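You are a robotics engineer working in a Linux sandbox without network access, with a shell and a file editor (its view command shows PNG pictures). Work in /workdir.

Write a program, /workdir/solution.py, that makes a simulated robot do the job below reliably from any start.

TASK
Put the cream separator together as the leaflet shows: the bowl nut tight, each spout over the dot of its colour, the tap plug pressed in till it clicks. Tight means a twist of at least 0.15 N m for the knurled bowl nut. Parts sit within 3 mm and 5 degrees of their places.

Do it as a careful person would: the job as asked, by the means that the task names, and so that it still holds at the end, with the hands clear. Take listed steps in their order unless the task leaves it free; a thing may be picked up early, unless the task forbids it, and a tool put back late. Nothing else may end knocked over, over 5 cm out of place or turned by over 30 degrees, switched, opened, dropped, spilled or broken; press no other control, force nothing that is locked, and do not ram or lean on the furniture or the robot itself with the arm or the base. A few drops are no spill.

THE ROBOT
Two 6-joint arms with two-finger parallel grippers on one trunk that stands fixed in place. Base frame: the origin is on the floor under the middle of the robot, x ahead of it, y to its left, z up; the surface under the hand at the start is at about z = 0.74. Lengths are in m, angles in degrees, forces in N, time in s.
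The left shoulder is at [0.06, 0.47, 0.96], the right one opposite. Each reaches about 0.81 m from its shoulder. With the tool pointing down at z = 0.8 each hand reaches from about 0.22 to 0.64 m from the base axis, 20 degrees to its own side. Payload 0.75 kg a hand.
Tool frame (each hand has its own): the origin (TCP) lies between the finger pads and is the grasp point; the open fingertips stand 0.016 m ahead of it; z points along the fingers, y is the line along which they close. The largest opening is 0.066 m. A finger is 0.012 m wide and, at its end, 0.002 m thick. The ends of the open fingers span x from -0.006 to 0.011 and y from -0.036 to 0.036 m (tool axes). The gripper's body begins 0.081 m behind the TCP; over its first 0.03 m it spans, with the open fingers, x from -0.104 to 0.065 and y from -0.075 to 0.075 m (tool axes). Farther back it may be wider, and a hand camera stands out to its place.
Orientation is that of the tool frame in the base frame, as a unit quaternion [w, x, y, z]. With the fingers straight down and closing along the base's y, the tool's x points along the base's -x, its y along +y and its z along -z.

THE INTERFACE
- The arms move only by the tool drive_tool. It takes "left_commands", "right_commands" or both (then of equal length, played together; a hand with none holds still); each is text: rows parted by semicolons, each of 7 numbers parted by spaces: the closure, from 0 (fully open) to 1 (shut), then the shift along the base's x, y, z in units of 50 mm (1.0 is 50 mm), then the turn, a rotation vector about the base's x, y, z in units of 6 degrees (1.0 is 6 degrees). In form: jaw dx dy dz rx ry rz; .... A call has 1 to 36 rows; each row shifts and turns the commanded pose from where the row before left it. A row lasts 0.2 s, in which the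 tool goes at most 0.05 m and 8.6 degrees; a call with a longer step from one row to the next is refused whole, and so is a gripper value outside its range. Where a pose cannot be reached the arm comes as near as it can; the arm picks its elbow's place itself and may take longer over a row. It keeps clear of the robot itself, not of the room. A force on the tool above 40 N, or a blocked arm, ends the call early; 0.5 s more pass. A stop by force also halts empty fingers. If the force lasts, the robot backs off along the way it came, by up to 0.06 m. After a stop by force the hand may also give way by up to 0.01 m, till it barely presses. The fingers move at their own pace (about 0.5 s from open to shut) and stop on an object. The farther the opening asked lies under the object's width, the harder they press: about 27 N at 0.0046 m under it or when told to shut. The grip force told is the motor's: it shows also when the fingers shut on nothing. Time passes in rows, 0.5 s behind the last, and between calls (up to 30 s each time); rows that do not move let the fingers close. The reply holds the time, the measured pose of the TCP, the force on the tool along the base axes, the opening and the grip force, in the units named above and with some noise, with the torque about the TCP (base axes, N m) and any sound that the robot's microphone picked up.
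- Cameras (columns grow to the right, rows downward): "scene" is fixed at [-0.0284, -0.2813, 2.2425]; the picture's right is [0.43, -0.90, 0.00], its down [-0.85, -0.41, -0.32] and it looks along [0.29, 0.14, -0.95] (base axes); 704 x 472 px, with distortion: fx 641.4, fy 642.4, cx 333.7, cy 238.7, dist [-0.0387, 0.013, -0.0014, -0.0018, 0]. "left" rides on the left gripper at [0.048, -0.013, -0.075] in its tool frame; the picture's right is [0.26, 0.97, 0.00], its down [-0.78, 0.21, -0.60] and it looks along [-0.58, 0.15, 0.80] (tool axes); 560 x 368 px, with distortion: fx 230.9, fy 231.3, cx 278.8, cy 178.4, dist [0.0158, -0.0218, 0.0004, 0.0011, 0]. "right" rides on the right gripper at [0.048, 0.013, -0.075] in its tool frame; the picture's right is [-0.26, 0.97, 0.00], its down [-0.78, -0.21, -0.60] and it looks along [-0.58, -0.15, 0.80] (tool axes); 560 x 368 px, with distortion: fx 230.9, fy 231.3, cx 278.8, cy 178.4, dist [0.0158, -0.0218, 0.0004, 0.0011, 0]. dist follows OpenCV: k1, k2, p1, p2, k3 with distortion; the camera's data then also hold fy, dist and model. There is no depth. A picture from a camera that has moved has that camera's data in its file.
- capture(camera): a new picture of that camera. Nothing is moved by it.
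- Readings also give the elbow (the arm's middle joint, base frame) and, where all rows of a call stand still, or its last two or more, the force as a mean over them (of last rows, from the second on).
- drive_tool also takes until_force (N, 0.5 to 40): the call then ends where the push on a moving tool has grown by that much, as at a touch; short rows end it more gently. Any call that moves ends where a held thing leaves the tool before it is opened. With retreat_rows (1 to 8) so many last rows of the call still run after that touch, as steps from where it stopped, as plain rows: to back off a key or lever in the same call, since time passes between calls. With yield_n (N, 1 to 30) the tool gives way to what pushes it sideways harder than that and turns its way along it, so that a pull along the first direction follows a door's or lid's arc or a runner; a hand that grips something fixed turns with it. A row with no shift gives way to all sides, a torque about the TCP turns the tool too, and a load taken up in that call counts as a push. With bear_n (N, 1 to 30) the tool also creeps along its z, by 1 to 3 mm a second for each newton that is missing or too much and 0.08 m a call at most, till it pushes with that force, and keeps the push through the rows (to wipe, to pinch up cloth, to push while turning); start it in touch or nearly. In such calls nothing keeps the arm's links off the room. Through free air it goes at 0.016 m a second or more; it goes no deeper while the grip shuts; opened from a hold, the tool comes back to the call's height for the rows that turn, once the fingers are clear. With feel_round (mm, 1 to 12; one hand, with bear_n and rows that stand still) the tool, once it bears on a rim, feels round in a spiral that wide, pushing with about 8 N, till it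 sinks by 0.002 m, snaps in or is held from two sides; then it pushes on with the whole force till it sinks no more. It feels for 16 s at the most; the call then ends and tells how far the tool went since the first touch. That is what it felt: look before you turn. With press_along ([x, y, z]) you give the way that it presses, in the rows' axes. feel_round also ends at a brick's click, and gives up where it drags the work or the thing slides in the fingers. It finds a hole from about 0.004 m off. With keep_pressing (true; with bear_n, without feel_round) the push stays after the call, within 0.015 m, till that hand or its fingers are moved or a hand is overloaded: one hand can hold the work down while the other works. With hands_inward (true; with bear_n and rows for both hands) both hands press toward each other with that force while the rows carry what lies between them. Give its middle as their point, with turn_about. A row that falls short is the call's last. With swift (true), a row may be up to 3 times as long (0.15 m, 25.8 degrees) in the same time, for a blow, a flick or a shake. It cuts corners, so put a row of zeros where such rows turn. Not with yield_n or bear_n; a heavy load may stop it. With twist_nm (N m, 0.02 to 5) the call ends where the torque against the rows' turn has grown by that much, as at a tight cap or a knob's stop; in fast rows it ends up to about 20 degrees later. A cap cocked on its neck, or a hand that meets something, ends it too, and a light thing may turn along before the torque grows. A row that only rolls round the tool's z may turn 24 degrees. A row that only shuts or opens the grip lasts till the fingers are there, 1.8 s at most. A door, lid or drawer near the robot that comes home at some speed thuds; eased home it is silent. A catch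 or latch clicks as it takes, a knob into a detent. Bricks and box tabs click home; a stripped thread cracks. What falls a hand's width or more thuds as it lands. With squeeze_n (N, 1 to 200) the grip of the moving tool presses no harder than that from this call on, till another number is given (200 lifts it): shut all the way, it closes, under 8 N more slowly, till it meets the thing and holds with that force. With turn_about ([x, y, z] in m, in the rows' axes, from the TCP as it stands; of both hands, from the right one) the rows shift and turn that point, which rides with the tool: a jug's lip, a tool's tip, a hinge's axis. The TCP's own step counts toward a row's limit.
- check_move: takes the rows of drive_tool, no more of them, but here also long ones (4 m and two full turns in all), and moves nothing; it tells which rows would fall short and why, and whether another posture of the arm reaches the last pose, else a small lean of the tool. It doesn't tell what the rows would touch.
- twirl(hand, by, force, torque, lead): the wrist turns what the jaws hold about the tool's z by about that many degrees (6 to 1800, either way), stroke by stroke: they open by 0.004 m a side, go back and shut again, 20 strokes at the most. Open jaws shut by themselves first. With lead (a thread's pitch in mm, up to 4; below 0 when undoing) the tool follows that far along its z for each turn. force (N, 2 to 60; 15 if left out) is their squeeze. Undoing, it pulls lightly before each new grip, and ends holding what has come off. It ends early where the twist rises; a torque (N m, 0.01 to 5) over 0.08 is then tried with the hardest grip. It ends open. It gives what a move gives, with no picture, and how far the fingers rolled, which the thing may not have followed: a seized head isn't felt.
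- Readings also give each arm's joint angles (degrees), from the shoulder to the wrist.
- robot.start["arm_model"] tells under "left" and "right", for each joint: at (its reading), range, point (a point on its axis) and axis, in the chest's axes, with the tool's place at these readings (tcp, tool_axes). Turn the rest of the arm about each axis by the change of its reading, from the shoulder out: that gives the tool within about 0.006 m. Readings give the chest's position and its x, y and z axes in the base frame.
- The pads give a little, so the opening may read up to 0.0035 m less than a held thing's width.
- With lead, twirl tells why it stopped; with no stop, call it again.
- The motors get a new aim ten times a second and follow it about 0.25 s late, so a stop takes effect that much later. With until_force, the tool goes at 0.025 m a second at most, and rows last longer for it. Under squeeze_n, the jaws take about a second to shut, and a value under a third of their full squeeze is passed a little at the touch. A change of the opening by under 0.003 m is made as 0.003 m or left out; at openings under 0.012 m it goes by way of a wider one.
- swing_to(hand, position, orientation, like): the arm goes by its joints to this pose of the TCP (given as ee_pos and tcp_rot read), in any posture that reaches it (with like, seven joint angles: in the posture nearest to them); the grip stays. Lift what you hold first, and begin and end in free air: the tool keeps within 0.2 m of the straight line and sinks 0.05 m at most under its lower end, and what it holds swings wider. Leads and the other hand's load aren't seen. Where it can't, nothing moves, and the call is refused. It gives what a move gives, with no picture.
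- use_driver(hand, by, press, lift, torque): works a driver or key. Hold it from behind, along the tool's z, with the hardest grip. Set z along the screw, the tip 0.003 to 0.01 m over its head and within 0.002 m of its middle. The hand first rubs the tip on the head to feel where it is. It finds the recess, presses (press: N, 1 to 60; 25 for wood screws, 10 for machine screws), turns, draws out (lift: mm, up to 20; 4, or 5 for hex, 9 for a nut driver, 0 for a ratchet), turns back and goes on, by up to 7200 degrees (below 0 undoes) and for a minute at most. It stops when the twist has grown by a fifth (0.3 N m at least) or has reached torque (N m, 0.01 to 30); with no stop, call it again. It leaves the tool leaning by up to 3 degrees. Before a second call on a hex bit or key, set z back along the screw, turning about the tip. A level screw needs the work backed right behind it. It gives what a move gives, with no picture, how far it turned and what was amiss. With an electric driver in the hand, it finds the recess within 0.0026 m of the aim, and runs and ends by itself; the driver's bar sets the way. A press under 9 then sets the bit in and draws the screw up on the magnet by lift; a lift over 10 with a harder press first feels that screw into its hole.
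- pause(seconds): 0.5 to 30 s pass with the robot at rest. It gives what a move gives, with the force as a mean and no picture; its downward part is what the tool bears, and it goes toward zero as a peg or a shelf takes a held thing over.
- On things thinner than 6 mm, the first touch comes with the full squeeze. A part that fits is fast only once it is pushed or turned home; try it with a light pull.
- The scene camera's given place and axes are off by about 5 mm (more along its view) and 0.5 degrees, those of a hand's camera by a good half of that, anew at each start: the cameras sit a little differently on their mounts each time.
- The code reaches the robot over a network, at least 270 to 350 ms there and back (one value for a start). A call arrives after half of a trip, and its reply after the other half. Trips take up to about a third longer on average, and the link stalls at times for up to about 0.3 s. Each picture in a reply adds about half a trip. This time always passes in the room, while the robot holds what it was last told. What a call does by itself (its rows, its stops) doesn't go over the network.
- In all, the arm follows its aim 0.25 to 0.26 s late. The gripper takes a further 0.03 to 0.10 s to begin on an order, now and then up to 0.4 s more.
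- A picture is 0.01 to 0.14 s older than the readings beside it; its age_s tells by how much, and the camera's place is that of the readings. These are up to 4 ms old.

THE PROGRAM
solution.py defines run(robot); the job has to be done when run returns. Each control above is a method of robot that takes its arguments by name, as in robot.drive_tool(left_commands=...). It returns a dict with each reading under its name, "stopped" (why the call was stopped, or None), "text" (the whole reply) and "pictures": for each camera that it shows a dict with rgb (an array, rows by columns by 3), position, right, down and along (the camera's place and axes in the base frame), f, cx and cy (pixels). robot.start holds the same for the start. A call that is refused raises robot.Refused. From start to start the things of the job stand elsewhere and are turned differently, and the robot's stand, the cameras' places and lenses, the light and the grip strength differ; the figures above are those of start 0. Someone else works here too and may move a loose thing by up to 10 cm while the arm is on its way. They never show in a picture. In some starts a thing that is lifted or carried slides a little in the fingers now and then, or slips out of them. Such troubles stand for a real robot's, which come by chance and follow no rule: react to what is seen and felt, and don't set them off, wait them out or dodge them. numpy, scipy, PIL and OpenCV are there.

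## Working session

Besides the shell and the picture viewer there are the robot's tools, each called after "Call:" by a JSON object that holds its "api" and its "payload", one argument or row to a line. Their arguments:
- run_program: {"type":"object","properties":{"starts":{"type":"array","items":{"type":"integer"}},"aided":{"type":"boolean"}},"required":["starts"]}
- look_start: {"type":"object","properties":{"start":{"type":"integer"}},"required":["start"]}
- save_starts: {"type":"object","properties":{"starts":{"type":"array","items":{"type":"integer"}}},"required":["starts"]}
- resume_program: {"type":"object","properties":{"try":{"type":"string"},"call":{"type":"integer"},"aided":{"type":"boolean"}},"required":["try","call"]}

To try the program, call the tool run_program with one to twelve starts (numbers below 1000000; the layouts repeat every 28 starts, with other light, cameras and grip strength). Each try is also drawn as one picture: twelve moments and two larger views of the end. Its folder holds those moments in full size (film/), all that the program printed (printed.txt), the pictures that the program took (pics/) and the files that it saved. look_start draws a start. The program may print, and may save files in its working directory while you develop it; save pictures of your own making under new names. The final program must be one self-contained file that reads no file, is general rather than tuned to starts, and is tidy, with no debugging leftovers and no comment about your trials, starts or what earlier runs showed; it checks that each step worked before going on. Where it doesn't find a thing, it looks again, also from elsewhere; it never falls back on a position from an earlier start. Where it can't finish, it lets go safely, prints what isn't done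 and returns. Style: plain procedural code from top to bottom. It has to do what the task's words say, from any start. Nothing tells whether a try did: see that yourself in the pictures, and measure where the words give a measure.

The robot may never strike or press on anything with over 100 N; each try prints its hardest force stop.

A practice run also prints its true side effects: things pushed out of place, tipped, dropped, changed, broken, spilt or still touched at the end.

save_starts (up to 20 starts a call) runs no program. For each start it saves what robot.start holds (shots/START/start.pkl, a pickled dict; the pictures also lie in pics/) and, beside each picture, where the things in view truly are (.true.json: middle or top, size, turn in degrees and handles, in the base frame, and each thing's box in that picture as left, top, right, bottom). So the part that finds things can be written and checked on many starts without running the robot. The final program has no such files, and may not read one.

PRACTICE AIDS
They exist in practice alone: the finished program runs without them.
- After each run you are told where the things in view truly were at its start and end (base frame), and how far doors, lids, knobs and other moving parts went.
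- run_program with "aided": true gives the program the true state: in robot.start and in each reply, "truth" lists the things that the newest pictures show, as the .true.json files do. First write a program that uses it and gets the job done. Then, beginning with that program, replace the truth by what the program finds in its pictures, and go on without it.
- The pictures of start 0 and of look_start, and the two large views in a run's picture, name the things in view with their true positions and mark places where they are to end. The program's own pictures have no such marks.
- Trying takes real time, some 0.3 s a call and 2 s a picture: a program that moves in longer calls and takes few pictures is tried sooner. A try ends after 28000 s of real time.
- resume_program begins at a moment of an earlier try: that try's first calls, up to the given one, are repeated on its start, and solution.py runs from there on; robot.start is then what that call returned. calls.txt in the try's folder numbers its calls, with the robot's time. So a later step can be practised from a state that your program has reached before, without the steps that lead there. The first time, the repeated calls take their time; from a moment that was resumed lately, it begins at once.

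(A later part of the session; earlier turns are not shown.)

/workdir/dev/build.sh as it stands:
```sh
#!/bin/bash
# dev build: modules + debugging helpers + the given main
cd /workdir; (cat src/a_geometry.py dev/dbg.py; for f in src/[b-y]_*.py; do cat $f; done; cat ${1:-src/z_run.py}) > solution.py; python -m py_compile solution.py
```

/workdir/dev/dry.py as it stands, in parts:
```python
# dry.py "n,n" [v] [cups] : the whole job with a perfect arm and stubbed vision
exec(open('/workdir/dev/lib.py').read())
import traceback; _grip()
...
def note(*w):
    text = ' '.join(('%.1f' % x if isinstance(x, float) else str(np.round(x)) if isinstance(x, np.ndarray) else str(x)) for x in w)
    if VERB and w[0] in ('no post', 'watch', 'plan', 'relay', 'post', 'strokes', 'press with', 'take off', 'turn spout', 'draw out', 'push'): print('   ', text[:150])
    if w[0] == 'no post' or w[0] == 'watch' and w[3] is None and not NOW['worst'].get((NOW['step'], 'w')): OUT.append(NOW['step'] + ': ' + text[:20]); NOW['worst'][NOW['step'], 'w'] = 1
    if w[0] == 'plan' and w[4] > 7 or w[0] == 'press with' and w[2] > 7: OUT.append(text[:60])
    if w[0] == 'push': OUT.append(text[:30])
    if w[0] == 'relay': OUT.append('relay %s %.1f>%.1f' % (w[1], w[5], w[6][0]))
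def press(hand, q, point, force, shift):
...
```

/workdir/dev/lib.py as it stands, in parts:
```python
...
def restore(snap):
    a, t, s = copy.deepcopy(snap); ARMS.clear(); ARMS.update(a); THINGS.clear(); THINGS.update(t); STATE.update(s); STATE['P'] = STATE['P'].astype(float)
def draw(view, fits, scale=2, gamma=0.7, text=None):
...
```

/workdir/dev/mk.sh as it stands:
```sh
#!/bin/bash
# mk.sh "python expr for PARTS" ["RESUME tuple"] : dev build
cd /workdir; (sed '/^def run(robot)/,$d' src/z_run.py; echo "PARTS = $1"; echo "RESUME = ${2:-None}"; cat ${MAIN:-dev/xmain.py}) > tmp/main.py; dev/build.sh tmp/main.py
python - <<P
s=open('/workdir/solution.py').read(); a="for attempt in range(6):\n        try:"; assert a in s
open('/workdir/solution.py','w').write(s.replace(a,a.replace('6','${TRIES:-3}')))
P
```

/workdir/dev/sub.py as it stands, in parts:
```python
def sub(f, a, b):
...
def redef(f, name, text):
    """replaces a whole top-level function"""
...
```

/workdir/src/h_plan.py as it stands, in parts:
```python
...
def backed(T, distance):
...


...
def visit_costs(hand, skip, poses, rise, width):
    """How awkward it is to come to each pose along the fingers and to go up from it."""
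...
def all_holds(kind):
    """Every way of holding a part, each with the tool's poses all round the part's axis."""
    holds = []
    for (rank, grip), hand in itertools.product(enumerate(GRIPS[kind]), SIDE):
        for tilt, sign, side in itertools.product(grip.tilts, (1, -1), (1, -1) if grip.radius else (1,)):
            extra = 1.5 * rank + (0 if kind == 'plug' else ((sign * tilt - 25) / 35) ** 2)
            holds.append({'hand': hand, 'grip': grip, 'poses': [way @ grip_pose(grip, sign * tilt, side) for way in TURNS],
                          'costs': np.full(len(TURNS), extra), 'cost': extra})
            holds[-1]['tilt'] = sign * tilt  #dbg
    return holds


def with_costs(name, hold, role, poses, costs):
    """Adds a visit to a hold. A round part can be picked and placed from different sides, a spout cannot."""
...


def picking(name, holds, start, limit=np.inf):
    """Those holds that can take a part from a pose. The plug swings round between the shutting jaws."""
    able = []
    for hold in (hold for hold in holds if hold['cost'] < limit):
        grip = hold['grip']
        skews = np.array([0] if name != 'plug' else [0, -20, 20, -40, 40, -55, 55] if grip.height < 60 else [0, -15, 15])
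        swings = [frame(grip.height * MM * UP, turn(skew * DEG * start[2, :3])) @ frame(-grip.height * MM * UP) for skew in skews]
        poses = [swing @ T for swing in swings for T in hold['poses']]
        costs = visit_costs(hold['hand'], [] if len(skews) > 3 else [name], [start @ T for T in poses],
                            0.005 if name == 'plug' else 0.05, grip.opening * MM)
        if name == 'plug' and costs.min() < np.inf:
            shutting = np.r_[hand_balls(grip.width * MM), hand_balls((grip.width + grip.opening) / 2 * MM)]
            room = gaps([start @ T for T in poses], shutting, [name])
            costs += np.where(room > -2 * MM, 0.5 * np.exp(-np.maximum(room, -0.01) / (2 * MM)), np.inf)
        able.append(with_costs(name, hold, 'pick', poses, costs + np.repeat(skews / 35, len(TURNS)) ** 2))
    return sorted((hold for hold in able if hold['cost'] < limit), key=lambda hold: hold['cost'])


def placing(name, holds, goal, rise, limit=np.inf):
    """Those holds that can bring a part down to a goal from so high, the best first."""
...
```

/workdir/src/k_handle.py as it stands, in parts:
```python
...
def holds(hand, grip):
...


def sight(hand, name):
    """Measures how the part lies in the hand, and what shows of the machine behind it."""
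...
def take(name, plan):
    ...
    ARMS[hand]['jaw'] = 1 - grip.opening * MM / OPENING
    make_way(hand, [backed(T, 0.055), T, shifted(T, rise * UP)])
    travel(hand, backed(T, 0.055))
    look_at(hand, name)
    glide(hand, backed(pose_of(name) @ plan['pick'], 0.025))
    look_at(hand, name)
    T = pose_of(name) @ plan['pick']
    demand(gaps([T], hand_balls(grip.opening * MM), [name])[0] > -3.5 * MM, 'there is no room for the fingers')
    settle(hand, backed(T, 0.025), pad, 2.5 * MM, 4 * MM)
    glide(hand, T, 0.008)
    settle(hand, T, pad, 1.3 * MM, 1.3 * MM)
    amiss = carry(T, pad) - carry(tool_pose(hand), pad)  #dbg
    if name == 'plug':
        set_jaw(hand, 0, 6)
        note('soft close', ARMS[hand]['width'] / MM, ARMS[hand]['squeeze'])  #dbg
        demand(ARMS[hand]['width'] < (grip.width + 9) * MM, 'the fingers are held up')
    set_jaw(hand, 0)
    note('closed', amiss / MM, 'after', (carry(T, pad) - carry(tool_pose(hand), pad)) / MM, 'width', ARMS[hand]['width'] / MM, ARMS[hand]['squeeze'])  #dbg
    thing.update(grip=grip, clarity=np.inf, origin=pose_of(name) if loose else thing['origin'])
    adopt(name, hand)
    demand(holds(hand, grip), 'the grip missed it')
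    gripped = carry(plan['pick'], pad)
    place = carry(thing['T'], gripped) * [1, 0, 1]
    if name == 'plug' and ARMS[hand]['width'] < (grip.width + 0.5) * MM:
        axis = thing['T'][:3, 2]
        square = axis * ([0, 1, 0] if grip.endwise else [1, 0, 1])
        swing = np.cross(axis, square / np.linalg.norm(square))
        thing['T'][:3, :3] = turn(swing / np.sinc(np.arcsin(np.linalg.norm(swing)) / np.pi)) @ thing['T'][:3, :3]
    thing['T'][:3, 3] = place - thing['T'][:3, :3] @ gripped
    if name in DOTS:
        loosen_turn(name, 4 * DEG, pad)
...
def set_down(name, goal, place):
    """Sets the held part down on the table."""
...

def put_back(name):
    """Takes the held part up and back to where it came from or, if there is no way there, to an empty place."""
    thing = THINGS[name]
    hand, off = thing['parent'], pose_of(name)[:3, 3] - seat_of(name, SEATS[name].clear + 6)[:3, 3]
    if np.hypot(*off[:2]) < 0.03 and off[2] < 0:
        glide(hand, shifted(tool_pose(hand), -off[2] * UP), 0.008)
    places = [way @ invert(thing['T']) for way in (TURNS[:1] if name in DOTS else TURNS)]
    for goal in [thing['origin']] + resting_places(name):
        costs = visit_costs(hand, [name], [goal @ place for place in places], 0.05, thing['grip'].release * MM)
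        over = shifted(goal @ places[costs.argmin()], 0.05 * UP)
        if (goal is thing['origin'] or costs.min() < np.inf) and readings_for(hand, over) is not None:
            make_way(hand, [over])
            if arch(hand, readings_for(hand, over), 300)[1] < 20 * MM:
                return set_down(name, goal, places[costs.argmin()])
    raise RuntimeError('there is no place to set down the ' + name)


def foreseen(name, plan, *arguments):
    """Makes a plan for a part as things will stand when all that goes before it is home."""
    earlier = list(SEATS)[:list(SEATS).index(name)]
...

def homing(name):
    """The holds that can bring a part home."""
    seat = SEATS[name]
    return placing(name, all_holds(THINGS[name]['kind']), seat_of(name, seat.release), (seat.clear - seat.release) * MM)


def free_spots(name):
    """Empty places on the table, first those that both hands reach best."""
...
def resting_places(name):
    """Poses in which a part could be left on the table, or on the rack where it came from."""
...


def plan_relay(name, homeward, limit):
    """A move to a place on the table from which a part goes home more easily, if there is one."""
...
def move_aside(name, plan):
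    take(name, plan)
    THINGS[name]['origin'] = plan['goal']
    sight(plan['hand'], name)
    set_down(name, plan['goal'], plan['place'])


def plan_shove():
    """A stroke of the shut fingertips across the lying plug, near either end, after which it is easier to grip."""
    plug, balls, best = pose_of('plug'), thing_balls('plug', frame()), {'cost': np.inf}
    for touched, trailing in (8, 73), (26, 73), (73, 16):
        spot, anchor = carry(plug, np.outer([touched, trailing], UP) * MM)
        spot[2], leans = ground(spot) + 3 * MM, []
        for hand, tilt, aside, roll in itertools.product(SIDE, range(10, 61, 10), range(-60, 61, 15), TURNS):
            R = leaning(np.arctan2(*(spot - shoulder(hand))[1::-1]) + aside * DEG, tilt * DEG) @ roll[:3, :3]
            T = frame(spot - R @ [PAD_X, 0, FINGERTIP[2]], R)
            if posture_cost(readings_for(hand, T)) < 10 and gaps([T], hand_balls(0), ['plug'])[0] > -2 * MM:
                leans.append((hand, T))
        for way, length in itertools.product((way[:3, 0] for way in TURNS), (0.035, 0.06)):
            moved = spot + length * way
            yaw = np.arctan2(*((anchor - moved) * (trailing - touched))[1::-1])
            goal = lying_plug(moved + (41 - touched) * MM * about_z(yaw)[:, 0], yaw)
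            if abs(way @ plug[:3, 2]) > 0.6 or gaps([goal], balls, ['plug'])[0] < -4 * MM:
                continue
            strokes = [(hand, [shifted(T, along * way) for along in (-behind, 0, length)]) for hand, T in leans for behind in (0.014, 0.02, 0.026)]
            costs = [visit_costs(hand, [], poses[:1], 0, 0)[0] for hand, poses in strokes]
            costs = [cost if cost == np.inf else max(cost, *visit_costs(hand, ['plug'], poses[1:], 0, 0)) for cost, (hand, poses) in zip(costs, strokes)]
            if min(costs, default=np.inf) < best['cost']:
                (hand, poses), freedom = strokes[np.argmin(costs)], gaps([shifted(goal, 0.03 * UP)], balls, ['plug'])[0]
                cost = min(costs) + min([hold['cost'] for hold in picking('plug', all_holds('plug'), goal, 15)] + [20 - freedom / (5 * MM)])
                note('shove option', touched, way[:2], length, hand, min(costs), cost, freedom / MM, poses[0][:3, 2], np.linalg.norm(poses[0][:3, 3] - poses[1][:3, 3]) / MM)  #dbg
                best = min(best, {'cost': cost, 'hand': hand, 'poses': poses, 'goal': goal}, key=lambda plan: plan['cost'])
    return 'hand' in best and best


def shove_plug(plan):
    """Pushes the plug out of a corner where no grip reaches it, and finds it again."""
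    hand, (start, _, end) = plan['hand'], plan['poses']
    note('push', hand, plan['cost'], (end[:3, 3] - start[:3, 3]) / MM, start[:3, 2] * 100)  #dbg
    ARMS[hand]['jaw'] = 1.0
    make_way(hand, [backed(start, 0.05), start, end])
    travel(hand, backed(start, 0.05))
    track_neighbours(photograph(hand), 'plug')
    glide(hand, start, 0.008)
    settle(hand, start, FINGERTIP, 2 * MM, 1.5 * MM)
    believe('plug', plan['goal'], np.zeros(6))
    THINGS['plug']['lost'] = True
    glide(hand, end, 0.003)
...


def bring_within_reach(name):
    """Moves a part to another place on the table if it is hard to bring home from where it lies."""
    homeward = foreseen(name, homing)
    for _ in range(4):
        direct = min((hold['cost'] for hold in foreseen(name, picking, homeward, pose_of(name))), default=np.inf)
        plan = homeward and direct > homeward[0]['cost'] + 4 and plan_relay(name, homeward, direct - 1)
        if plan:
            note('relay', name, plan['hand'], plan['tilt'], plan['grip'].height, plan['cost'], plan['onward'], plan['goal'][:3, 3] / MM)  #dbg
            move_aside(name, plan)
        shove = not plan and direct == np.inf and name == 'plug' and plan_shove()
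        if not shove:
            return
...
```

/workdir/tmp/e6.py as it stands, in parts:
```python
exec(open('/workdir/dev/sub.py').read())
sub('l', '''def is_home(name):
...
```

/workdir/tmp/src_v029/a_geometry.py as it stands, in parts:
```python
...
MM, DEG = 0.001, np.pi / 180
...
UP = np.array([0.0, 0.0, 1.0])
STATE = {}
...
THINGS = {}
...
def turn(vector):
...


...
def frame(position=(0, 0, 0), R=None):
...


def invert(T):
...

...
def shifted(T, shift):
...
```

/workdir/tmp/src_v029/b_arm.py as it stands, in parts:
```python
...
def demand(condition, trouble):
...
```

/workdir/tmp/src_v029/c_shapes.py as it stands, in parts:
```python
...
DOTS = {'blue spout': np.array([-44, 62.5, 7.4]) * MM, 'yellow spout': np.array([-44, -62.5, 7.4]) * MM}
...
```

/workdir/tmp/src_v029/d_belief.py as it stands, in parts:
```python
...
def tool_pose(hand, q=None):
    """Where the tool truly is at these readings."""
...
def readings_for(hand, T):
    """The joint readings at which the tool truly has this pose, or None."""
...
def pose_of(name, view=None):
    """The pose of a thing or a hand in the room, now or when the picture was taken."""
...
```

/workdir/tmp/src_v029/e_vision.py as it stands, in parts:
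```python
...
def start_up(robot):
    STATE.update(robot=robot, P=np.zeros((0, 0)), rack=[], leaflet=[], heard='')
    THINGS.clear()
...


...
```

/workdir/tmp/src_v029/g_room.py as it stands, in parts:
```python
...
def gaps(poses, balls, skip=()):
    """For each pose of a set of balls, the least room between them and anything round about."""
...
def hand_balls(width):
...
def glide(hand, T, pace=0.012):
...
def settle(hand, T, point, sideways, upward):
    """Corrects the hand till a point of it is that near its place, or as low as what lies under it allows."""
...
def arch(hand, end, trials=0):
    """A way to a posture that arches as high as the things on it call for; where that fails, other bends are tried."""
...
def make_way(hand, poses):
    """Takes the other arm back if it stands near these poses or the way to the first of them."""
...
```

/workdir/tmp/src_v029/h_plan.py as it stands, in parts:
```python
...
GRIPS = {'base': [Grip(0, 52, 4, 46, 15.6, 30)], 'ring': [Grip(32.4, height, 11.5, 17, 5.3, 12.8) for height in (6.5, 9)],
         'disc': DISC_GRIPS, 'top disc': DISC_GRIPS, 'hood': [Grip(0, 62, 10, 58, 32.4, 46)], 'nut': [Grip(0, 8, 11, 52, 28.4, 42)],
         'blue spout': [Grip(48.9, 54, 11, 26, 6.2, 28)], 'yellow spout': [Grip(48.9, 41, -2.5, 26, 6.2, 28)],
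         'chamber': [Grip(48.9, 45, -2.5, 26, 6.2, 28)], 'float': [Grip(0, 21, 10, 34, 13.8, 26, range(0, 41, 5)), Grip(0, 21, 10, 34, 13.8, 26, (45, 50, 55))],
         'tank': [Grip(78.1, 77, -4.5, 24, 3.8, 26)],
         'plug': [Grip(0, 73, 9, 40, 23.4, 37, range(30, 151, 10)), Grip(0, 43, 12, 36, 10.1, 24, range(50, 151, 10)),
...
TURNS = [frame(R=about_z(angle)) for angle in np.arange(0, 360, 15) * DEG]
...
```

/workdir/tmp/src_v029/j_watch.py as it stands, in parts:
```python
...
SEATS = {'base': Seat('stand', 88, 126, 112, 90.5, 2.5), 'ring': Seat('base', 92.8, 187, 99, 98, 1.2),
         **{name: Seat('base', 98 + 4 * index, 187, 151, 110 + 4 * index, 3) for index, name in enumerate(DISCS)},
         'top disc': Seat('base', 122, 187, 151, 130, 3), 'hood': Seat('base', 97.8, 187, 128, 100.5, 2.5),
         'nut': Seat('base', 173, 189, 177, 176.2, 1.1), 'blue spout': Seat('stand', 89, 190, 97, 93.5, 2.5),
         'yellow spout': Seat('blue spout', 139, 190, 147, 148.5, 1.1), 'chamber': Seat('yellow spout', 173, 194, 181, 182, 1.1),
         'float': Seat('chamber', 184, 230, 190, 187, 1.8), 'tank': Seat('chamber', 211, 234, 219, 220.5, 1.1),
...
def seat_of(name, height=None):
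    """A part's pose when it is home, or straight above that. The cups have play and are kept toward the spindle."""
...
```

View /workdir/tmp/m.png

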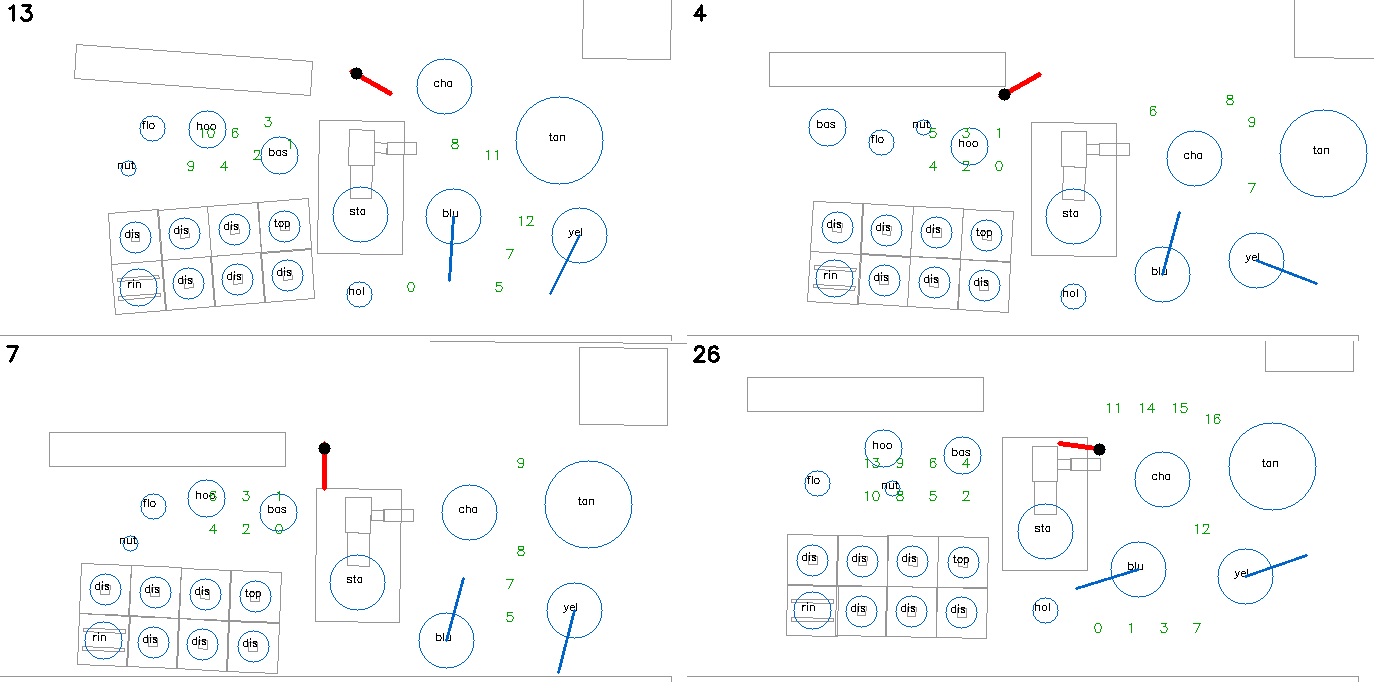

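```bash
cd /workdir; cat > tmp/e.py <<'P'
exec(open('/workdir/dev/sub.py').read())
redef('k','plan_shove',''); redef('k','shove_plug','')
redef('k','bring_within_reach','''
def bring_within_reach(name):
    """Moves a part to another place on the table if it is hard to bring home from where it lies."""
    homeward = foreseen(name, homing)
    direct = min((hold['cost'] for hold in foreseen(name, picking, homeward, pose_of(name))), default=np.inf)
    plan = homeward and direct > homeward[0]['cost'] + 3 and plan_relay(name, homeward, direct - 1)
    if plan:
        note('relay', name, plan['hand'], plan['tilt'], GRIPS[THINGS[name]['kind']].index(plan['grip']), plan['cost'], plan['onward'], plan['goal'][:3, 3] / MM)  #dbg
        move_aside(name, plan)
''')
redef('k','homing','''
def homing(name):
    """The holds that can bring a part home. The plug takes no makeshift there."""
    seat, kind = SEATS[name], THINGS[name]['kind']
    able = [hold for hold in all_holds(kind) if kind != 'plug' or hold['grip'] is GRIPS[kind][0]]
    return placing(name, able, seat_of(name, seat.release), (seat.clear - seat.release) * MM)
''')
sub('h',"extra = 1.5 * rank + (0 if kind == 'plug' else ((sign * tilt - 25) / 35) ** 2)","extra = 0.5 * rank if kind == 'plug' else 1.5 * rank + ((sign * tilt - 25) / 35) ** 2")
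redef('h','picking','''
def picking(name, holds, start, limit=np.inf):
    """Those holds that can take a part from a pose, the best first. The plug may be gripped askew; grips that have missed are shunned."""
    able = []
    for hold in (hold for hold in holds if hold['cost'] < limit):
        grip, slender = hold['grip'], name == 'plug' and hold['grip'].height < 60
        skews = np.array([0, -20, 20, -40, 40, -55, 55] if slender else [0, -15, 15] if name == 'plug' else [0])
        swings = [frame(grip.height * MM * UP, turn(skew * DEG * start[2, :3])) @ frame(-grip.height * MM * UP) for skew in skews]
        poses = np.array([swing @ T for swing in swings for T in hold['poses']])
        costs = visit_costs(hold['hand'], [] if slender else [name], start @ poses, 0.005 if name == 'plug' else 0.05, grip.opening * MM)
        costs += np.repeat(skews / (35 if slender else 18), len(TURNS)) ** 2
        for T in STATE['missed']:
            costs += 2 * np.exp(-4 * np.square((start @ poses - T) * [1, 1, 1, 30]).sum((1, 2)))
        if name == 'plug' and costs.min() < np.inf:
            room = gaps(start @ poses, np.r_[hand_balls(grip.width * MM), hand_balls((grip.width + grip.opening) / 2 * MM)], [name])
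            costs += np.where(room > -2 * MM, 0.5 * np.exp(-np.maximum(room, -0.01) / (2 * MM)), np.inf)
        able.append(with_costs(name, hold, 'pick', poses, costs))
    return sorted((hold for hold in able if hold['cost'] < limit), key=lambda hold: hold['cost'])
''')
sub('e',"rack=[], leaflet=[], heard='')","rack=[], leaflet=[], missed=[], heard='')")
sub('k',"""    settle(hand, backed(T, 0.025), pad, 2.5 * MM, 4 * MM)
""","""    STATE['missed'].append(T)
    settle(hand, backed(T, 0.025), pad, 2.5 * MM, 4 * MM)
""")
sub('k',"""    demand(holds(hand, grip), 'the grip missed it')
""","""    demand(holds(hand, grip), 'the grip missed it')
    STATE['missed'].pop()
""")
s=open('/workdir/dev/lib.py').read()
s=s.replace("STATE['P'] = STATE['P'].astype(float)","STATE['P'] = STATE['P'].astype(float); STATE.setdefault('missed', [])"); open('/workdir/dev/lib.py','w').write(s)
P
python tmp/e.py; cat dev/xmain.py | head -40; grep -n "STATE" dev/dbg.py | head; tail -n 25 dev/dry.py; cat src/m_nut.py
```

```text
def run(robot):
    robot = Counted(robot)
    try:
        if RESUME:
            load_checkpoint(robot, *RESUME)
        else:
            start_up(robot)
            survey()
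            checkpoint('survey')
        for name in list(SEATS):
            if name not in PARTS: del SEATS[name]
        todo = list(steps())
        if RESUME and RESUME[1] != 'survey':
            todo = todo[int(RESUME[1].split()[0]) + 1:]
        first = len(list(steps())) - len(todo)
        for index, (aim, step, names) in enumerate(todo, first):
            persist(step, names, [n for _, _, ns in list(steps())[:index] for n in ns])
            note('DONE', aim, truth_of(*TRUTH.get(names[0], names)) if names else '')
            checkpoint('%d %s' % (index, aim))
            save_log()
    except Exception as e:
        import traceback; note('CRASH', traceback.format_exc()); print('CRASH', repr(e))
    try:
        free_hands(); park('right'); park('left')
    except Exception as e:
        import traceback; note('CRASH', traceback.format_exc()); print('CRASH', repr(e))
    save_log()
TRUTH = {'blue spout': ['skim'], 'yellow spout': ['spout'], 'chamber': ['chamber', 'spout'], 'tank': ['tank', 'spout'], 'plug': ['plug', 'tank'], 'top disc': ['brass']}
6:def snapshot(): return copy.deepcopy((ARMS, THINGS, {k: (v.astype(np.float32) if k == 'P' else v) for k, v in STATE.items() if k not in ('robot', 'reply', 'views')}))
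18:    LOG.append(('note', CALLS[0], text, time.time(), STATE.get('reply', {}).get('time')))
19:def checkpoint(label): LOG.append(('checkpoint', label, CALLS[0], copy.deepcopy((ARMS, THINGS, {k: v for k, v in STATE.items() if k not in ('robot', 'reply', 'views')}))))
32:    a, t, s = e[3]; ARMS.update(a); THINGS.update(t); STATE.update(s); STATE['robot'] = robot; CALLS[0] = e[2]
    restore(pickle.load(open('/workdir/tmp/snap_%d.pkl' % n, 'rb'))); STATE['heard'] = ''; OUT.clear(); CALLS[0] = 0; NOW['worst'] = {}; t = time.time()
    for a in ARMS.values(): a.update(borne=0, squeeze=0.0, jaw=0.0, width=OPENING, aim=a['q'].copy())
    for th in THINGS.values(): th.pop('origin', None)
    reply()
    if 'nut' in sys.argv:
        for name in list(SEATS)[2:9]: del SEATS[name]
    if 'cups' in sys.argv:
        for name in list(SEATS)[:11]:
            if name in ('base', 'hood', 'nut'): believe(name, invert(pose_of('stand')) @ seat_of(name), np.zeros(6), 'stand')
            else: del THINGS[name]
    todo = list(steps())[12 if 'cups' in sys.argv else 0:] + ([('turns', extra_turns, ()), ('mend', extra_mend, ())] if 'x' in sys.argv else [])
    for aim, step, names in todo[:5] if 'nut' in sys.argv else todo:
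        NOW.update(step=aim.replace('fit the ', '').replace(' the', '')[:12], name=names[0] if names else 'plug')
        if VERB: print(aim)
        try: step(*names)
        except RuntimeError as e:
            OUT.append('%s: FAIL %s in %s' % (NOW['step'], e, '>'.join(f.name for f in traceback.extract_tb(e.__traceback__)[1:-1])))
            pickle.dump(snapshot(), open('/workdir/tmp/fail_%d.pkl' % n, 'wb'))
            if not names: continue
            believe(names[0], invert(pose_of('stand')) @ seat_of(names[0]), np.zeros(6), 'stand')
            THINGS[names[0]].setdefault('origin', frame([0.3, -0.45, TABLE]))
            for h in SIDE: ARMS[h].update(q=readings_for(h, frame([0.36, 0.45 * SIDE[h], 1.03], leaning(0, 10 * DEG))), jaw=0.0)
    print(n, '(%d calls %.0fs)' % (CALLS[0], time.time() - t), ' | '.join(dict.fromkeys(OUT)), flush=True)
if __name__ == '__main__':
    for n in sys.argv[1].split(','): dry(int(n))
# ---------------------------------------------------------------- the nut

PITCH = 1.5 * MM
HOOD_TOP = 164
TIGHT = 0.15
NECK_GRIP = Grip(0, 61.3, 12, 50, 30.5, 46, (-90, -85, -80, -75, -70, -65, 75, 85))
NUT_GRIP = Grip(0, 10.5, 11.5, 42, 28.4, 38, range(-50, 51, 10))


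def nut_gap():
    """How far the nut still is over the hood."""
    return misfit('nut', HOOD_TOP)[1] * MM


def plan_strokes():
    """Grips for one hand to hold the bowl still and for the other to turn the nut far at a go."""
    best = {'merit': -np.inf}
    bowl, nut = seat_of('hood'), seat_of('nut', HOOD_TOP)
    holds = [way @ grip_pose(NECK_GRIP, tilt) for tilt in NECK_GRIP.tilts for way in TURNS]
    for hand in SIDE:
        hold_costs = visit_costs(other_hand(hand), ['hood', 'nut'], [bowl @ hold for hold in holds], 0.01, NECK_GRIP.opening * MM)
        able = [index for index in hold_costs.argsort()[:40] if hold_costs[index] < np.inf]
        for tilt in NUT_GRIP.tilts if able else ():
            grips = [way @ grip_pose(NUT_GRIP, tilt) for way in TURNS[::-1]]
            poses = [nut @ grip for grip in grips]
            room = apart(poses, hand_balls(NUT_GRIP.release * MM), [bowl @ holds[index] for index in able], hand_balls(NECK_GRIP.width * MM))
            costs = np.where(room > -1 * MM, 2 * np.exp(-np.maximum(room, -1 * MM) / (3 * MM)), np.inf) + hold_costs[able]
            costs += visit_costs(hand, ['hood', 'nut'], poses, 0.01, NUT_GRIP.release * MM)[:, None]
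            worst = costs
            for steps in range(1, 11):
                worst = np.maximum(worst, np.roll(costs, -steps, 0))
                first, hold = np.unravel_index(worst.argmin(), worst.shape)
                merit = np.log(steps) - 0.3 * worst.min() - abs(tilt - 5) / 80
                if merit > best['merit']:
                    joints = np.array([readings_for(hand, poses[(first + step) % len(poses)]) for step in range(steps + 1)])
                    if np.abs(np.diff(joints, axis=0)).max() < 40 * DEG:
                        best = {'merit': merit, 'hand': hand, 'grip': grips[first], 'stroke': steps * 15 * DEG, 'hold': holds[able[hold]]}
                        best['tilt'] = tilt, NECK_GRIP.tilts[able[hold] // 24], round(float(worst.min()), 1), round(1e3 * float(np.roll(room[:, hold], -first)[:steps + 1].min()), 1)  #dbg
    demand('hand' in best, 'the hands cannot reach it together')
    return best


def pinch_neck(hand, hold):
    """Grips the hood by its neck, between its cone and the nut. The opening tells where the fingers have met it."""
    ARMS[hand]['jaw'] = 1 - NECK_GRIP.opening * MM / OPENING
    make_way(hand, [backed(seat_of('hood') @ hold, 0.06), seat_of('hood') @ hold])
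    travel(hand, backed(seat_of('hood') @ hold, 0.06))
    view_machine(hand)
    glide(hand, backed(seat_of('hood') @ hold, 0.025), 0.008)
    view_machine(hand)
    T = seat_of('hood') @ hold
    for _ in range(4):
        glide(hand, T, 0.008)
        settle(hand, T, pad_point(NECK_GRIP), 1.2 * MM, 0.8 * MM)
        set_jaw(hand, 0)
        wide = ARMS[hand]['width'] / MM - NECK_GRIP.width
        note('neck', wide, ARMS[hand]['squeeze'], (carry(tool_pose(hand), pad_point(NECK_GRIP)) - carry(T, pad_point(NECK_GRIP))) / MM)  #dbg
        if abs(wide) < 2.2:
            return
        set_jaw(hand, NECK_GRIP.opening * MM)
        T = shifted(T, np.sign(wide) * 1.5 * MM * UP)
    raise RuntimeError('the grip misses the neck of the hood')


def bear_down(hand):
    """The base under the hood is kept from spinning only while the hood is pressed on it."""
    reply = press(hand, ARMS[hand]['q'], carry(tool_pose(hand), pad_point(NECK_GRIP)), 9, np.zeros(3))
    demand(not reply['stopped'], reply['stopped'])
    arm = ARMS[hand]
    send(hand, [arm['aim'] - lead(hand, arm['q'], arm['way']) + lead(hand, arm['q'], np.zeros(6))])
    arm['way'] = np.zeros(6)


def nut_axis():
    return seat_of('nut', HOOD_TOP + nut_gap() / MM)


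def turn_grip(hand, axis, grip, start, end):
    """Leads the hand round the nut and down its thread. Tells the twist that the wrist then feels."""
    reply = orbit(hand, axis @ frame(PITCH * start / (2 * np.pi) * UP), grip, start, end, PITCH * (start - end) / (2 * np.pi), free=False)
    demand(not reply['stopped'], reply['stopped'])
    return -tool_pose(hand)[:3, 2] @ reply[hand + '_wrist_torque']


def stroke_nut(hand, grip, idle):
    """Grips the nut, turns it on and goes back. It is tight when, for some steps running, the twist beyond the idle one is well over TIGHT."""
    axis, angle, surplus = nut_axis(), 0, 0
    settle(hand, axis @ grip, pad_point(NUT_GRIP), 1.3 * MM, 1.2 * MM)
    set_jaw(hand, 0)
    demand(holds(hand, NUT_GRIP), 'the grip missed it')
    rises = []  #dbg
    for (end, idle_twist), further in itertools.product(idle if nut_gap() < 3.5 * MM else idle[-1:], (0, 6 * DEG, 12 * DEG)):
        if surplus < 0.2 and (surplus or not further):
            twist, angle = turn_grip(hand, axis, grip, angle, end - further) - idle_twist, end - further
            rises.append(twist)  #dbg
            surplus = surplus + min(twist - TIGHT, 0.15) if twist > TIGHT else 0
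    note('stroke', angle / DEG, 'gap', nut_gap() / MM, 'torque', twist, 'w', ARMS[hand]['width'] / MM, 'hold', ARMS[other_hand(hand)]['width'] / MM, ARMS[other_hand(hand)]['squeeze'], None, STATE['heard'], np.round(rises, 2).tolist())  #dbg
    set_jaw(hand, NUT_GRIP.release * MM)
    drop = np.clip(nut_gap(), 0, -PITCH * angle / (2 * np.pi))
    THINGS['nut']['T'] = shifted(THINGS['nut']['T'], -drop * UP)
    if surplus < 0.2:
        back = orbit(hand, axis, grip, angle, 0, drop)
        demand(not back['stopped'], back['stopped'])
    return surplus >= 0.2


def tighten():
    """One hand holds the bowl, which would spin, while the other runs the nut down till its twist rises."""
    plan = plan_strokes()
    hand, helper, grip = plan['hand'], other_hand(plan['hand']), plan['grip']
    note('strokes', hand, plan['tilt'], plan['stroke'] / DEG, plan['merit'])  #dbg
    pinch_neck(helper, plan['hold'])
    bear_down(helper)
    ARMS[hand]['jaw'] = 1 - NUT_GRIP.opening * MM / OPENING
    travel(hand, backed(nut_axis() @ grip, 0.04))
    view_machine(hand, 'nut')
    angles, above = np.linspace(0, -plan['stroke'], int(plan['stroke'] / (21 * DEG)) + 2), shifted(nut_axis(), 0.012 * UP)
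    glide(hand, above @ grip, 0.008)
    idle = [(end, turn_grip(hand, above, grip, start, end)) for start, end in zip(angles, angles[1:])]
    note('idle', np.round([twist for _, twist in idle], 2).tolist())  #dbg
    orbit(hand, above, grip, angles[-1], 0)
    glide(hand, nut_axis() @ grip, 0.008)
    turns = max(nut_gap(), 0) / PITCH + 2
    tight = any(stroke_nut(hand, grip, idle) for _ in range(int(turns * 2 * np.pi / plan['stroke'])))
    glide(hand, backed(tool_pose(hand), 0.045), 0.01)
    park(hand)
    relax(helper)
    set_jaw(helper, NECK_GRIP.release * MM)
    glide(helper, backed(tool_pose(helper), 0.06), 0.01)
    note('tight', tight, nut_gap() / MM, misfit('hood'))  #dbg
    demand(inspect('nut', (helper, hand), HOOD_TOP), 'it does not run down')
    demand(tight, 'its twist does not rise')
```

```bash
cd /workdir; sed -i "s/OUT.append('relay %s %.1f>%.1f' % (w\[1\], w\[5\], w\[6\]\[0\]))/OUT.append('%s: relay %s %s%d %.1f>%.1f' % (NOW['step'][:5], w[1], w[2][0], w[4], w[5], w[6][0]))/" dev/dry.py; (OMP_NUM_THREADS=1 timeout 560 python dev/dry.py 5,13,26,4,7,12 cups > tmp/a.txt 2>&1 &  OMP_NUM_THREADS=1 timeout 560 python dev/dry.py 17,24,0,25,27,8 cups > tmp/b.txt 2>&1; wait); cat tmp/a.txt tmp/b.txt | cut -c1-260
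```

```text
5 (178 calls 167s) bring: relay plug l2 4.5>3.8 | float: relay float l0 1.2>0.9
13 (172 calls 92s) plug: relay plug r3 6.4>1.0
26 (152 calls 46s) 
4 (173 calls 47s) bring: relay plug l4 7.3>1.9
7 (172 calls 64s) bring: relay plug l1 5.9>1.2 | bring plug w: l take>take room -2 apart 430 | bring plug w: l set_down>let_go room -19 apart 378 | blue spout: l park>travel room -6 apart 108
12 (168 calls 68s) bring: relay plug l0 3.6>1.7
17 (177 calls 67s) bring: relay plug r2 2.9>1.0 | float: relay float l0 1.0>0.9
24 (178 calls 90s) bring: relay plug r4 5.3>0.9 | float: relay float l0 0.7>2.1
0 (171 calls 75s) bring: relay plug r2 2.2>1.2
25 (170 calls 52s) bring: relay plug r1 2.5>1.0 | bring plug w: r take>draw_out room -4 apart 591 | bring plug w: r set_down>let_go room -3 apart 506
27 (180 calls 60s) bring: relay plug r2 1.8>0.9 | yellow spout: pipe unseen | float: relay float l0 0.8>1.1
8 (180 calls 67s) bring: relay plug r2 1.5>1.0 | float: relay float l0 0.7>0.8
```

```bash
cd /workdir; cat > tmp/e.py <<'P'
exec(open('/workdir/dev/sub.py').read())
redef('k','put_back','''
def put_back(name):
    """Takes the held part up and to its place on the table or, if there is no room or no way there, to an empty one."""
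    thing = THINGS[name]
    hand, off = thing['parent'], pose_of(name)[:3, 3] - seat_of(name, SEATS[name].clear + 6)[:3, 3]
    if np.hypot(*off[:2]) < 0.03 and off[2] < 0:
        glide(hand, shifted(tool_pose(hand), -off[2] * UP), 0.008)
    places = [way @ invert(thing['T']) for way in (TURNS[:1] if name in DOTS else TURNS)]
    goals = [thing['origin']] + resting_places(name) + [thing['origin']]
    for number, goal in enumerate(goals, 1):
        costs = visit_costs(hand, [name], [goal @ place for place in places], 0.05, thing['grip'].release * MM)
        over = shifted(goal @ places[costs.argmin()], 0.05 * UP)
        if (costs.min() < np.inf or number == len(goals)) and readings_for(hand, over) is not None:
            make_way(hand, [over])
            if arch(hand, readings_for(hand, over), 300)[1] < 20 * MM:
                note('put back', name, number, costs.min())  #dbg
                return set_down(name, goal, places[costs.argmin()])
    raise RuntimeError('there is no place to set down the ' + name)
''')
sub('k',"""    sight(plan['hand'], name)
    set_down(name, plan['goal'], plan['place'])""","""    sight(plan['hand'], name)
    put_back(name)""")
P
python tmp/e.py; sed -i "s/'turn spout', 'draw out', 'push')/'turn spout', 'draw out', 'push', 'put back')/" dev/dry.py; (OMP_NUM_THREADS=1 timeout 560 python dev/dry.py 7 cups v > tmp/a.txt 2>&1 &  OMP_NUM_THREADS=1 timeout 560 python dev/dry.py 25 cups v > tmp/b.txt 2>&1; wait); grep -h -E "relay|put back|draw out|calls" tmp/a.txt tmp/b.txt | cut -c1-260
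```

```text
    relay plug left -110 1 5.9 (np.float64(1.21902467849107), 'l', 50) [430. 125. 746.]
    draw out [ 0. 20.  0.] 14.0
    put back plug 2 3.6
    relay plug left -90 2 1.6 (np.float64(1.0890612960353814), 'l', 50) [490. 375. 746.]
    put back plug 1 0.2
7 (188 calls 131s) bring: relay plug l1 5.9>1.2 | bring plug w: l take>take room -2 apart 430 | bring plug w: l set_down>sink room -2 apart 460 | plug: relay plug l2 1.6>1.1
    relay plug right -110 1 2.5 (np.float64(0.964206294098003), 'r', 50) [ 410. -285.  746.]
    draw out [ 52. -30.   0.] 7.0
    put back plug 1 1.4
25 (170 calls 65s) bring: relay plug r1 2.5>1.0 | bring plug w: r take>draw_out room -4 apart 591
```

```bash
cd /workdir; TRIES=6 dev/mk.sh "['base','hood','blue spout','yellow spout','chamber','float','tank','plug']"; python -c "import ast;ast.parse(open('solution.py').read())"; wc -l solution.py
```

```text
2464 solution.py
```

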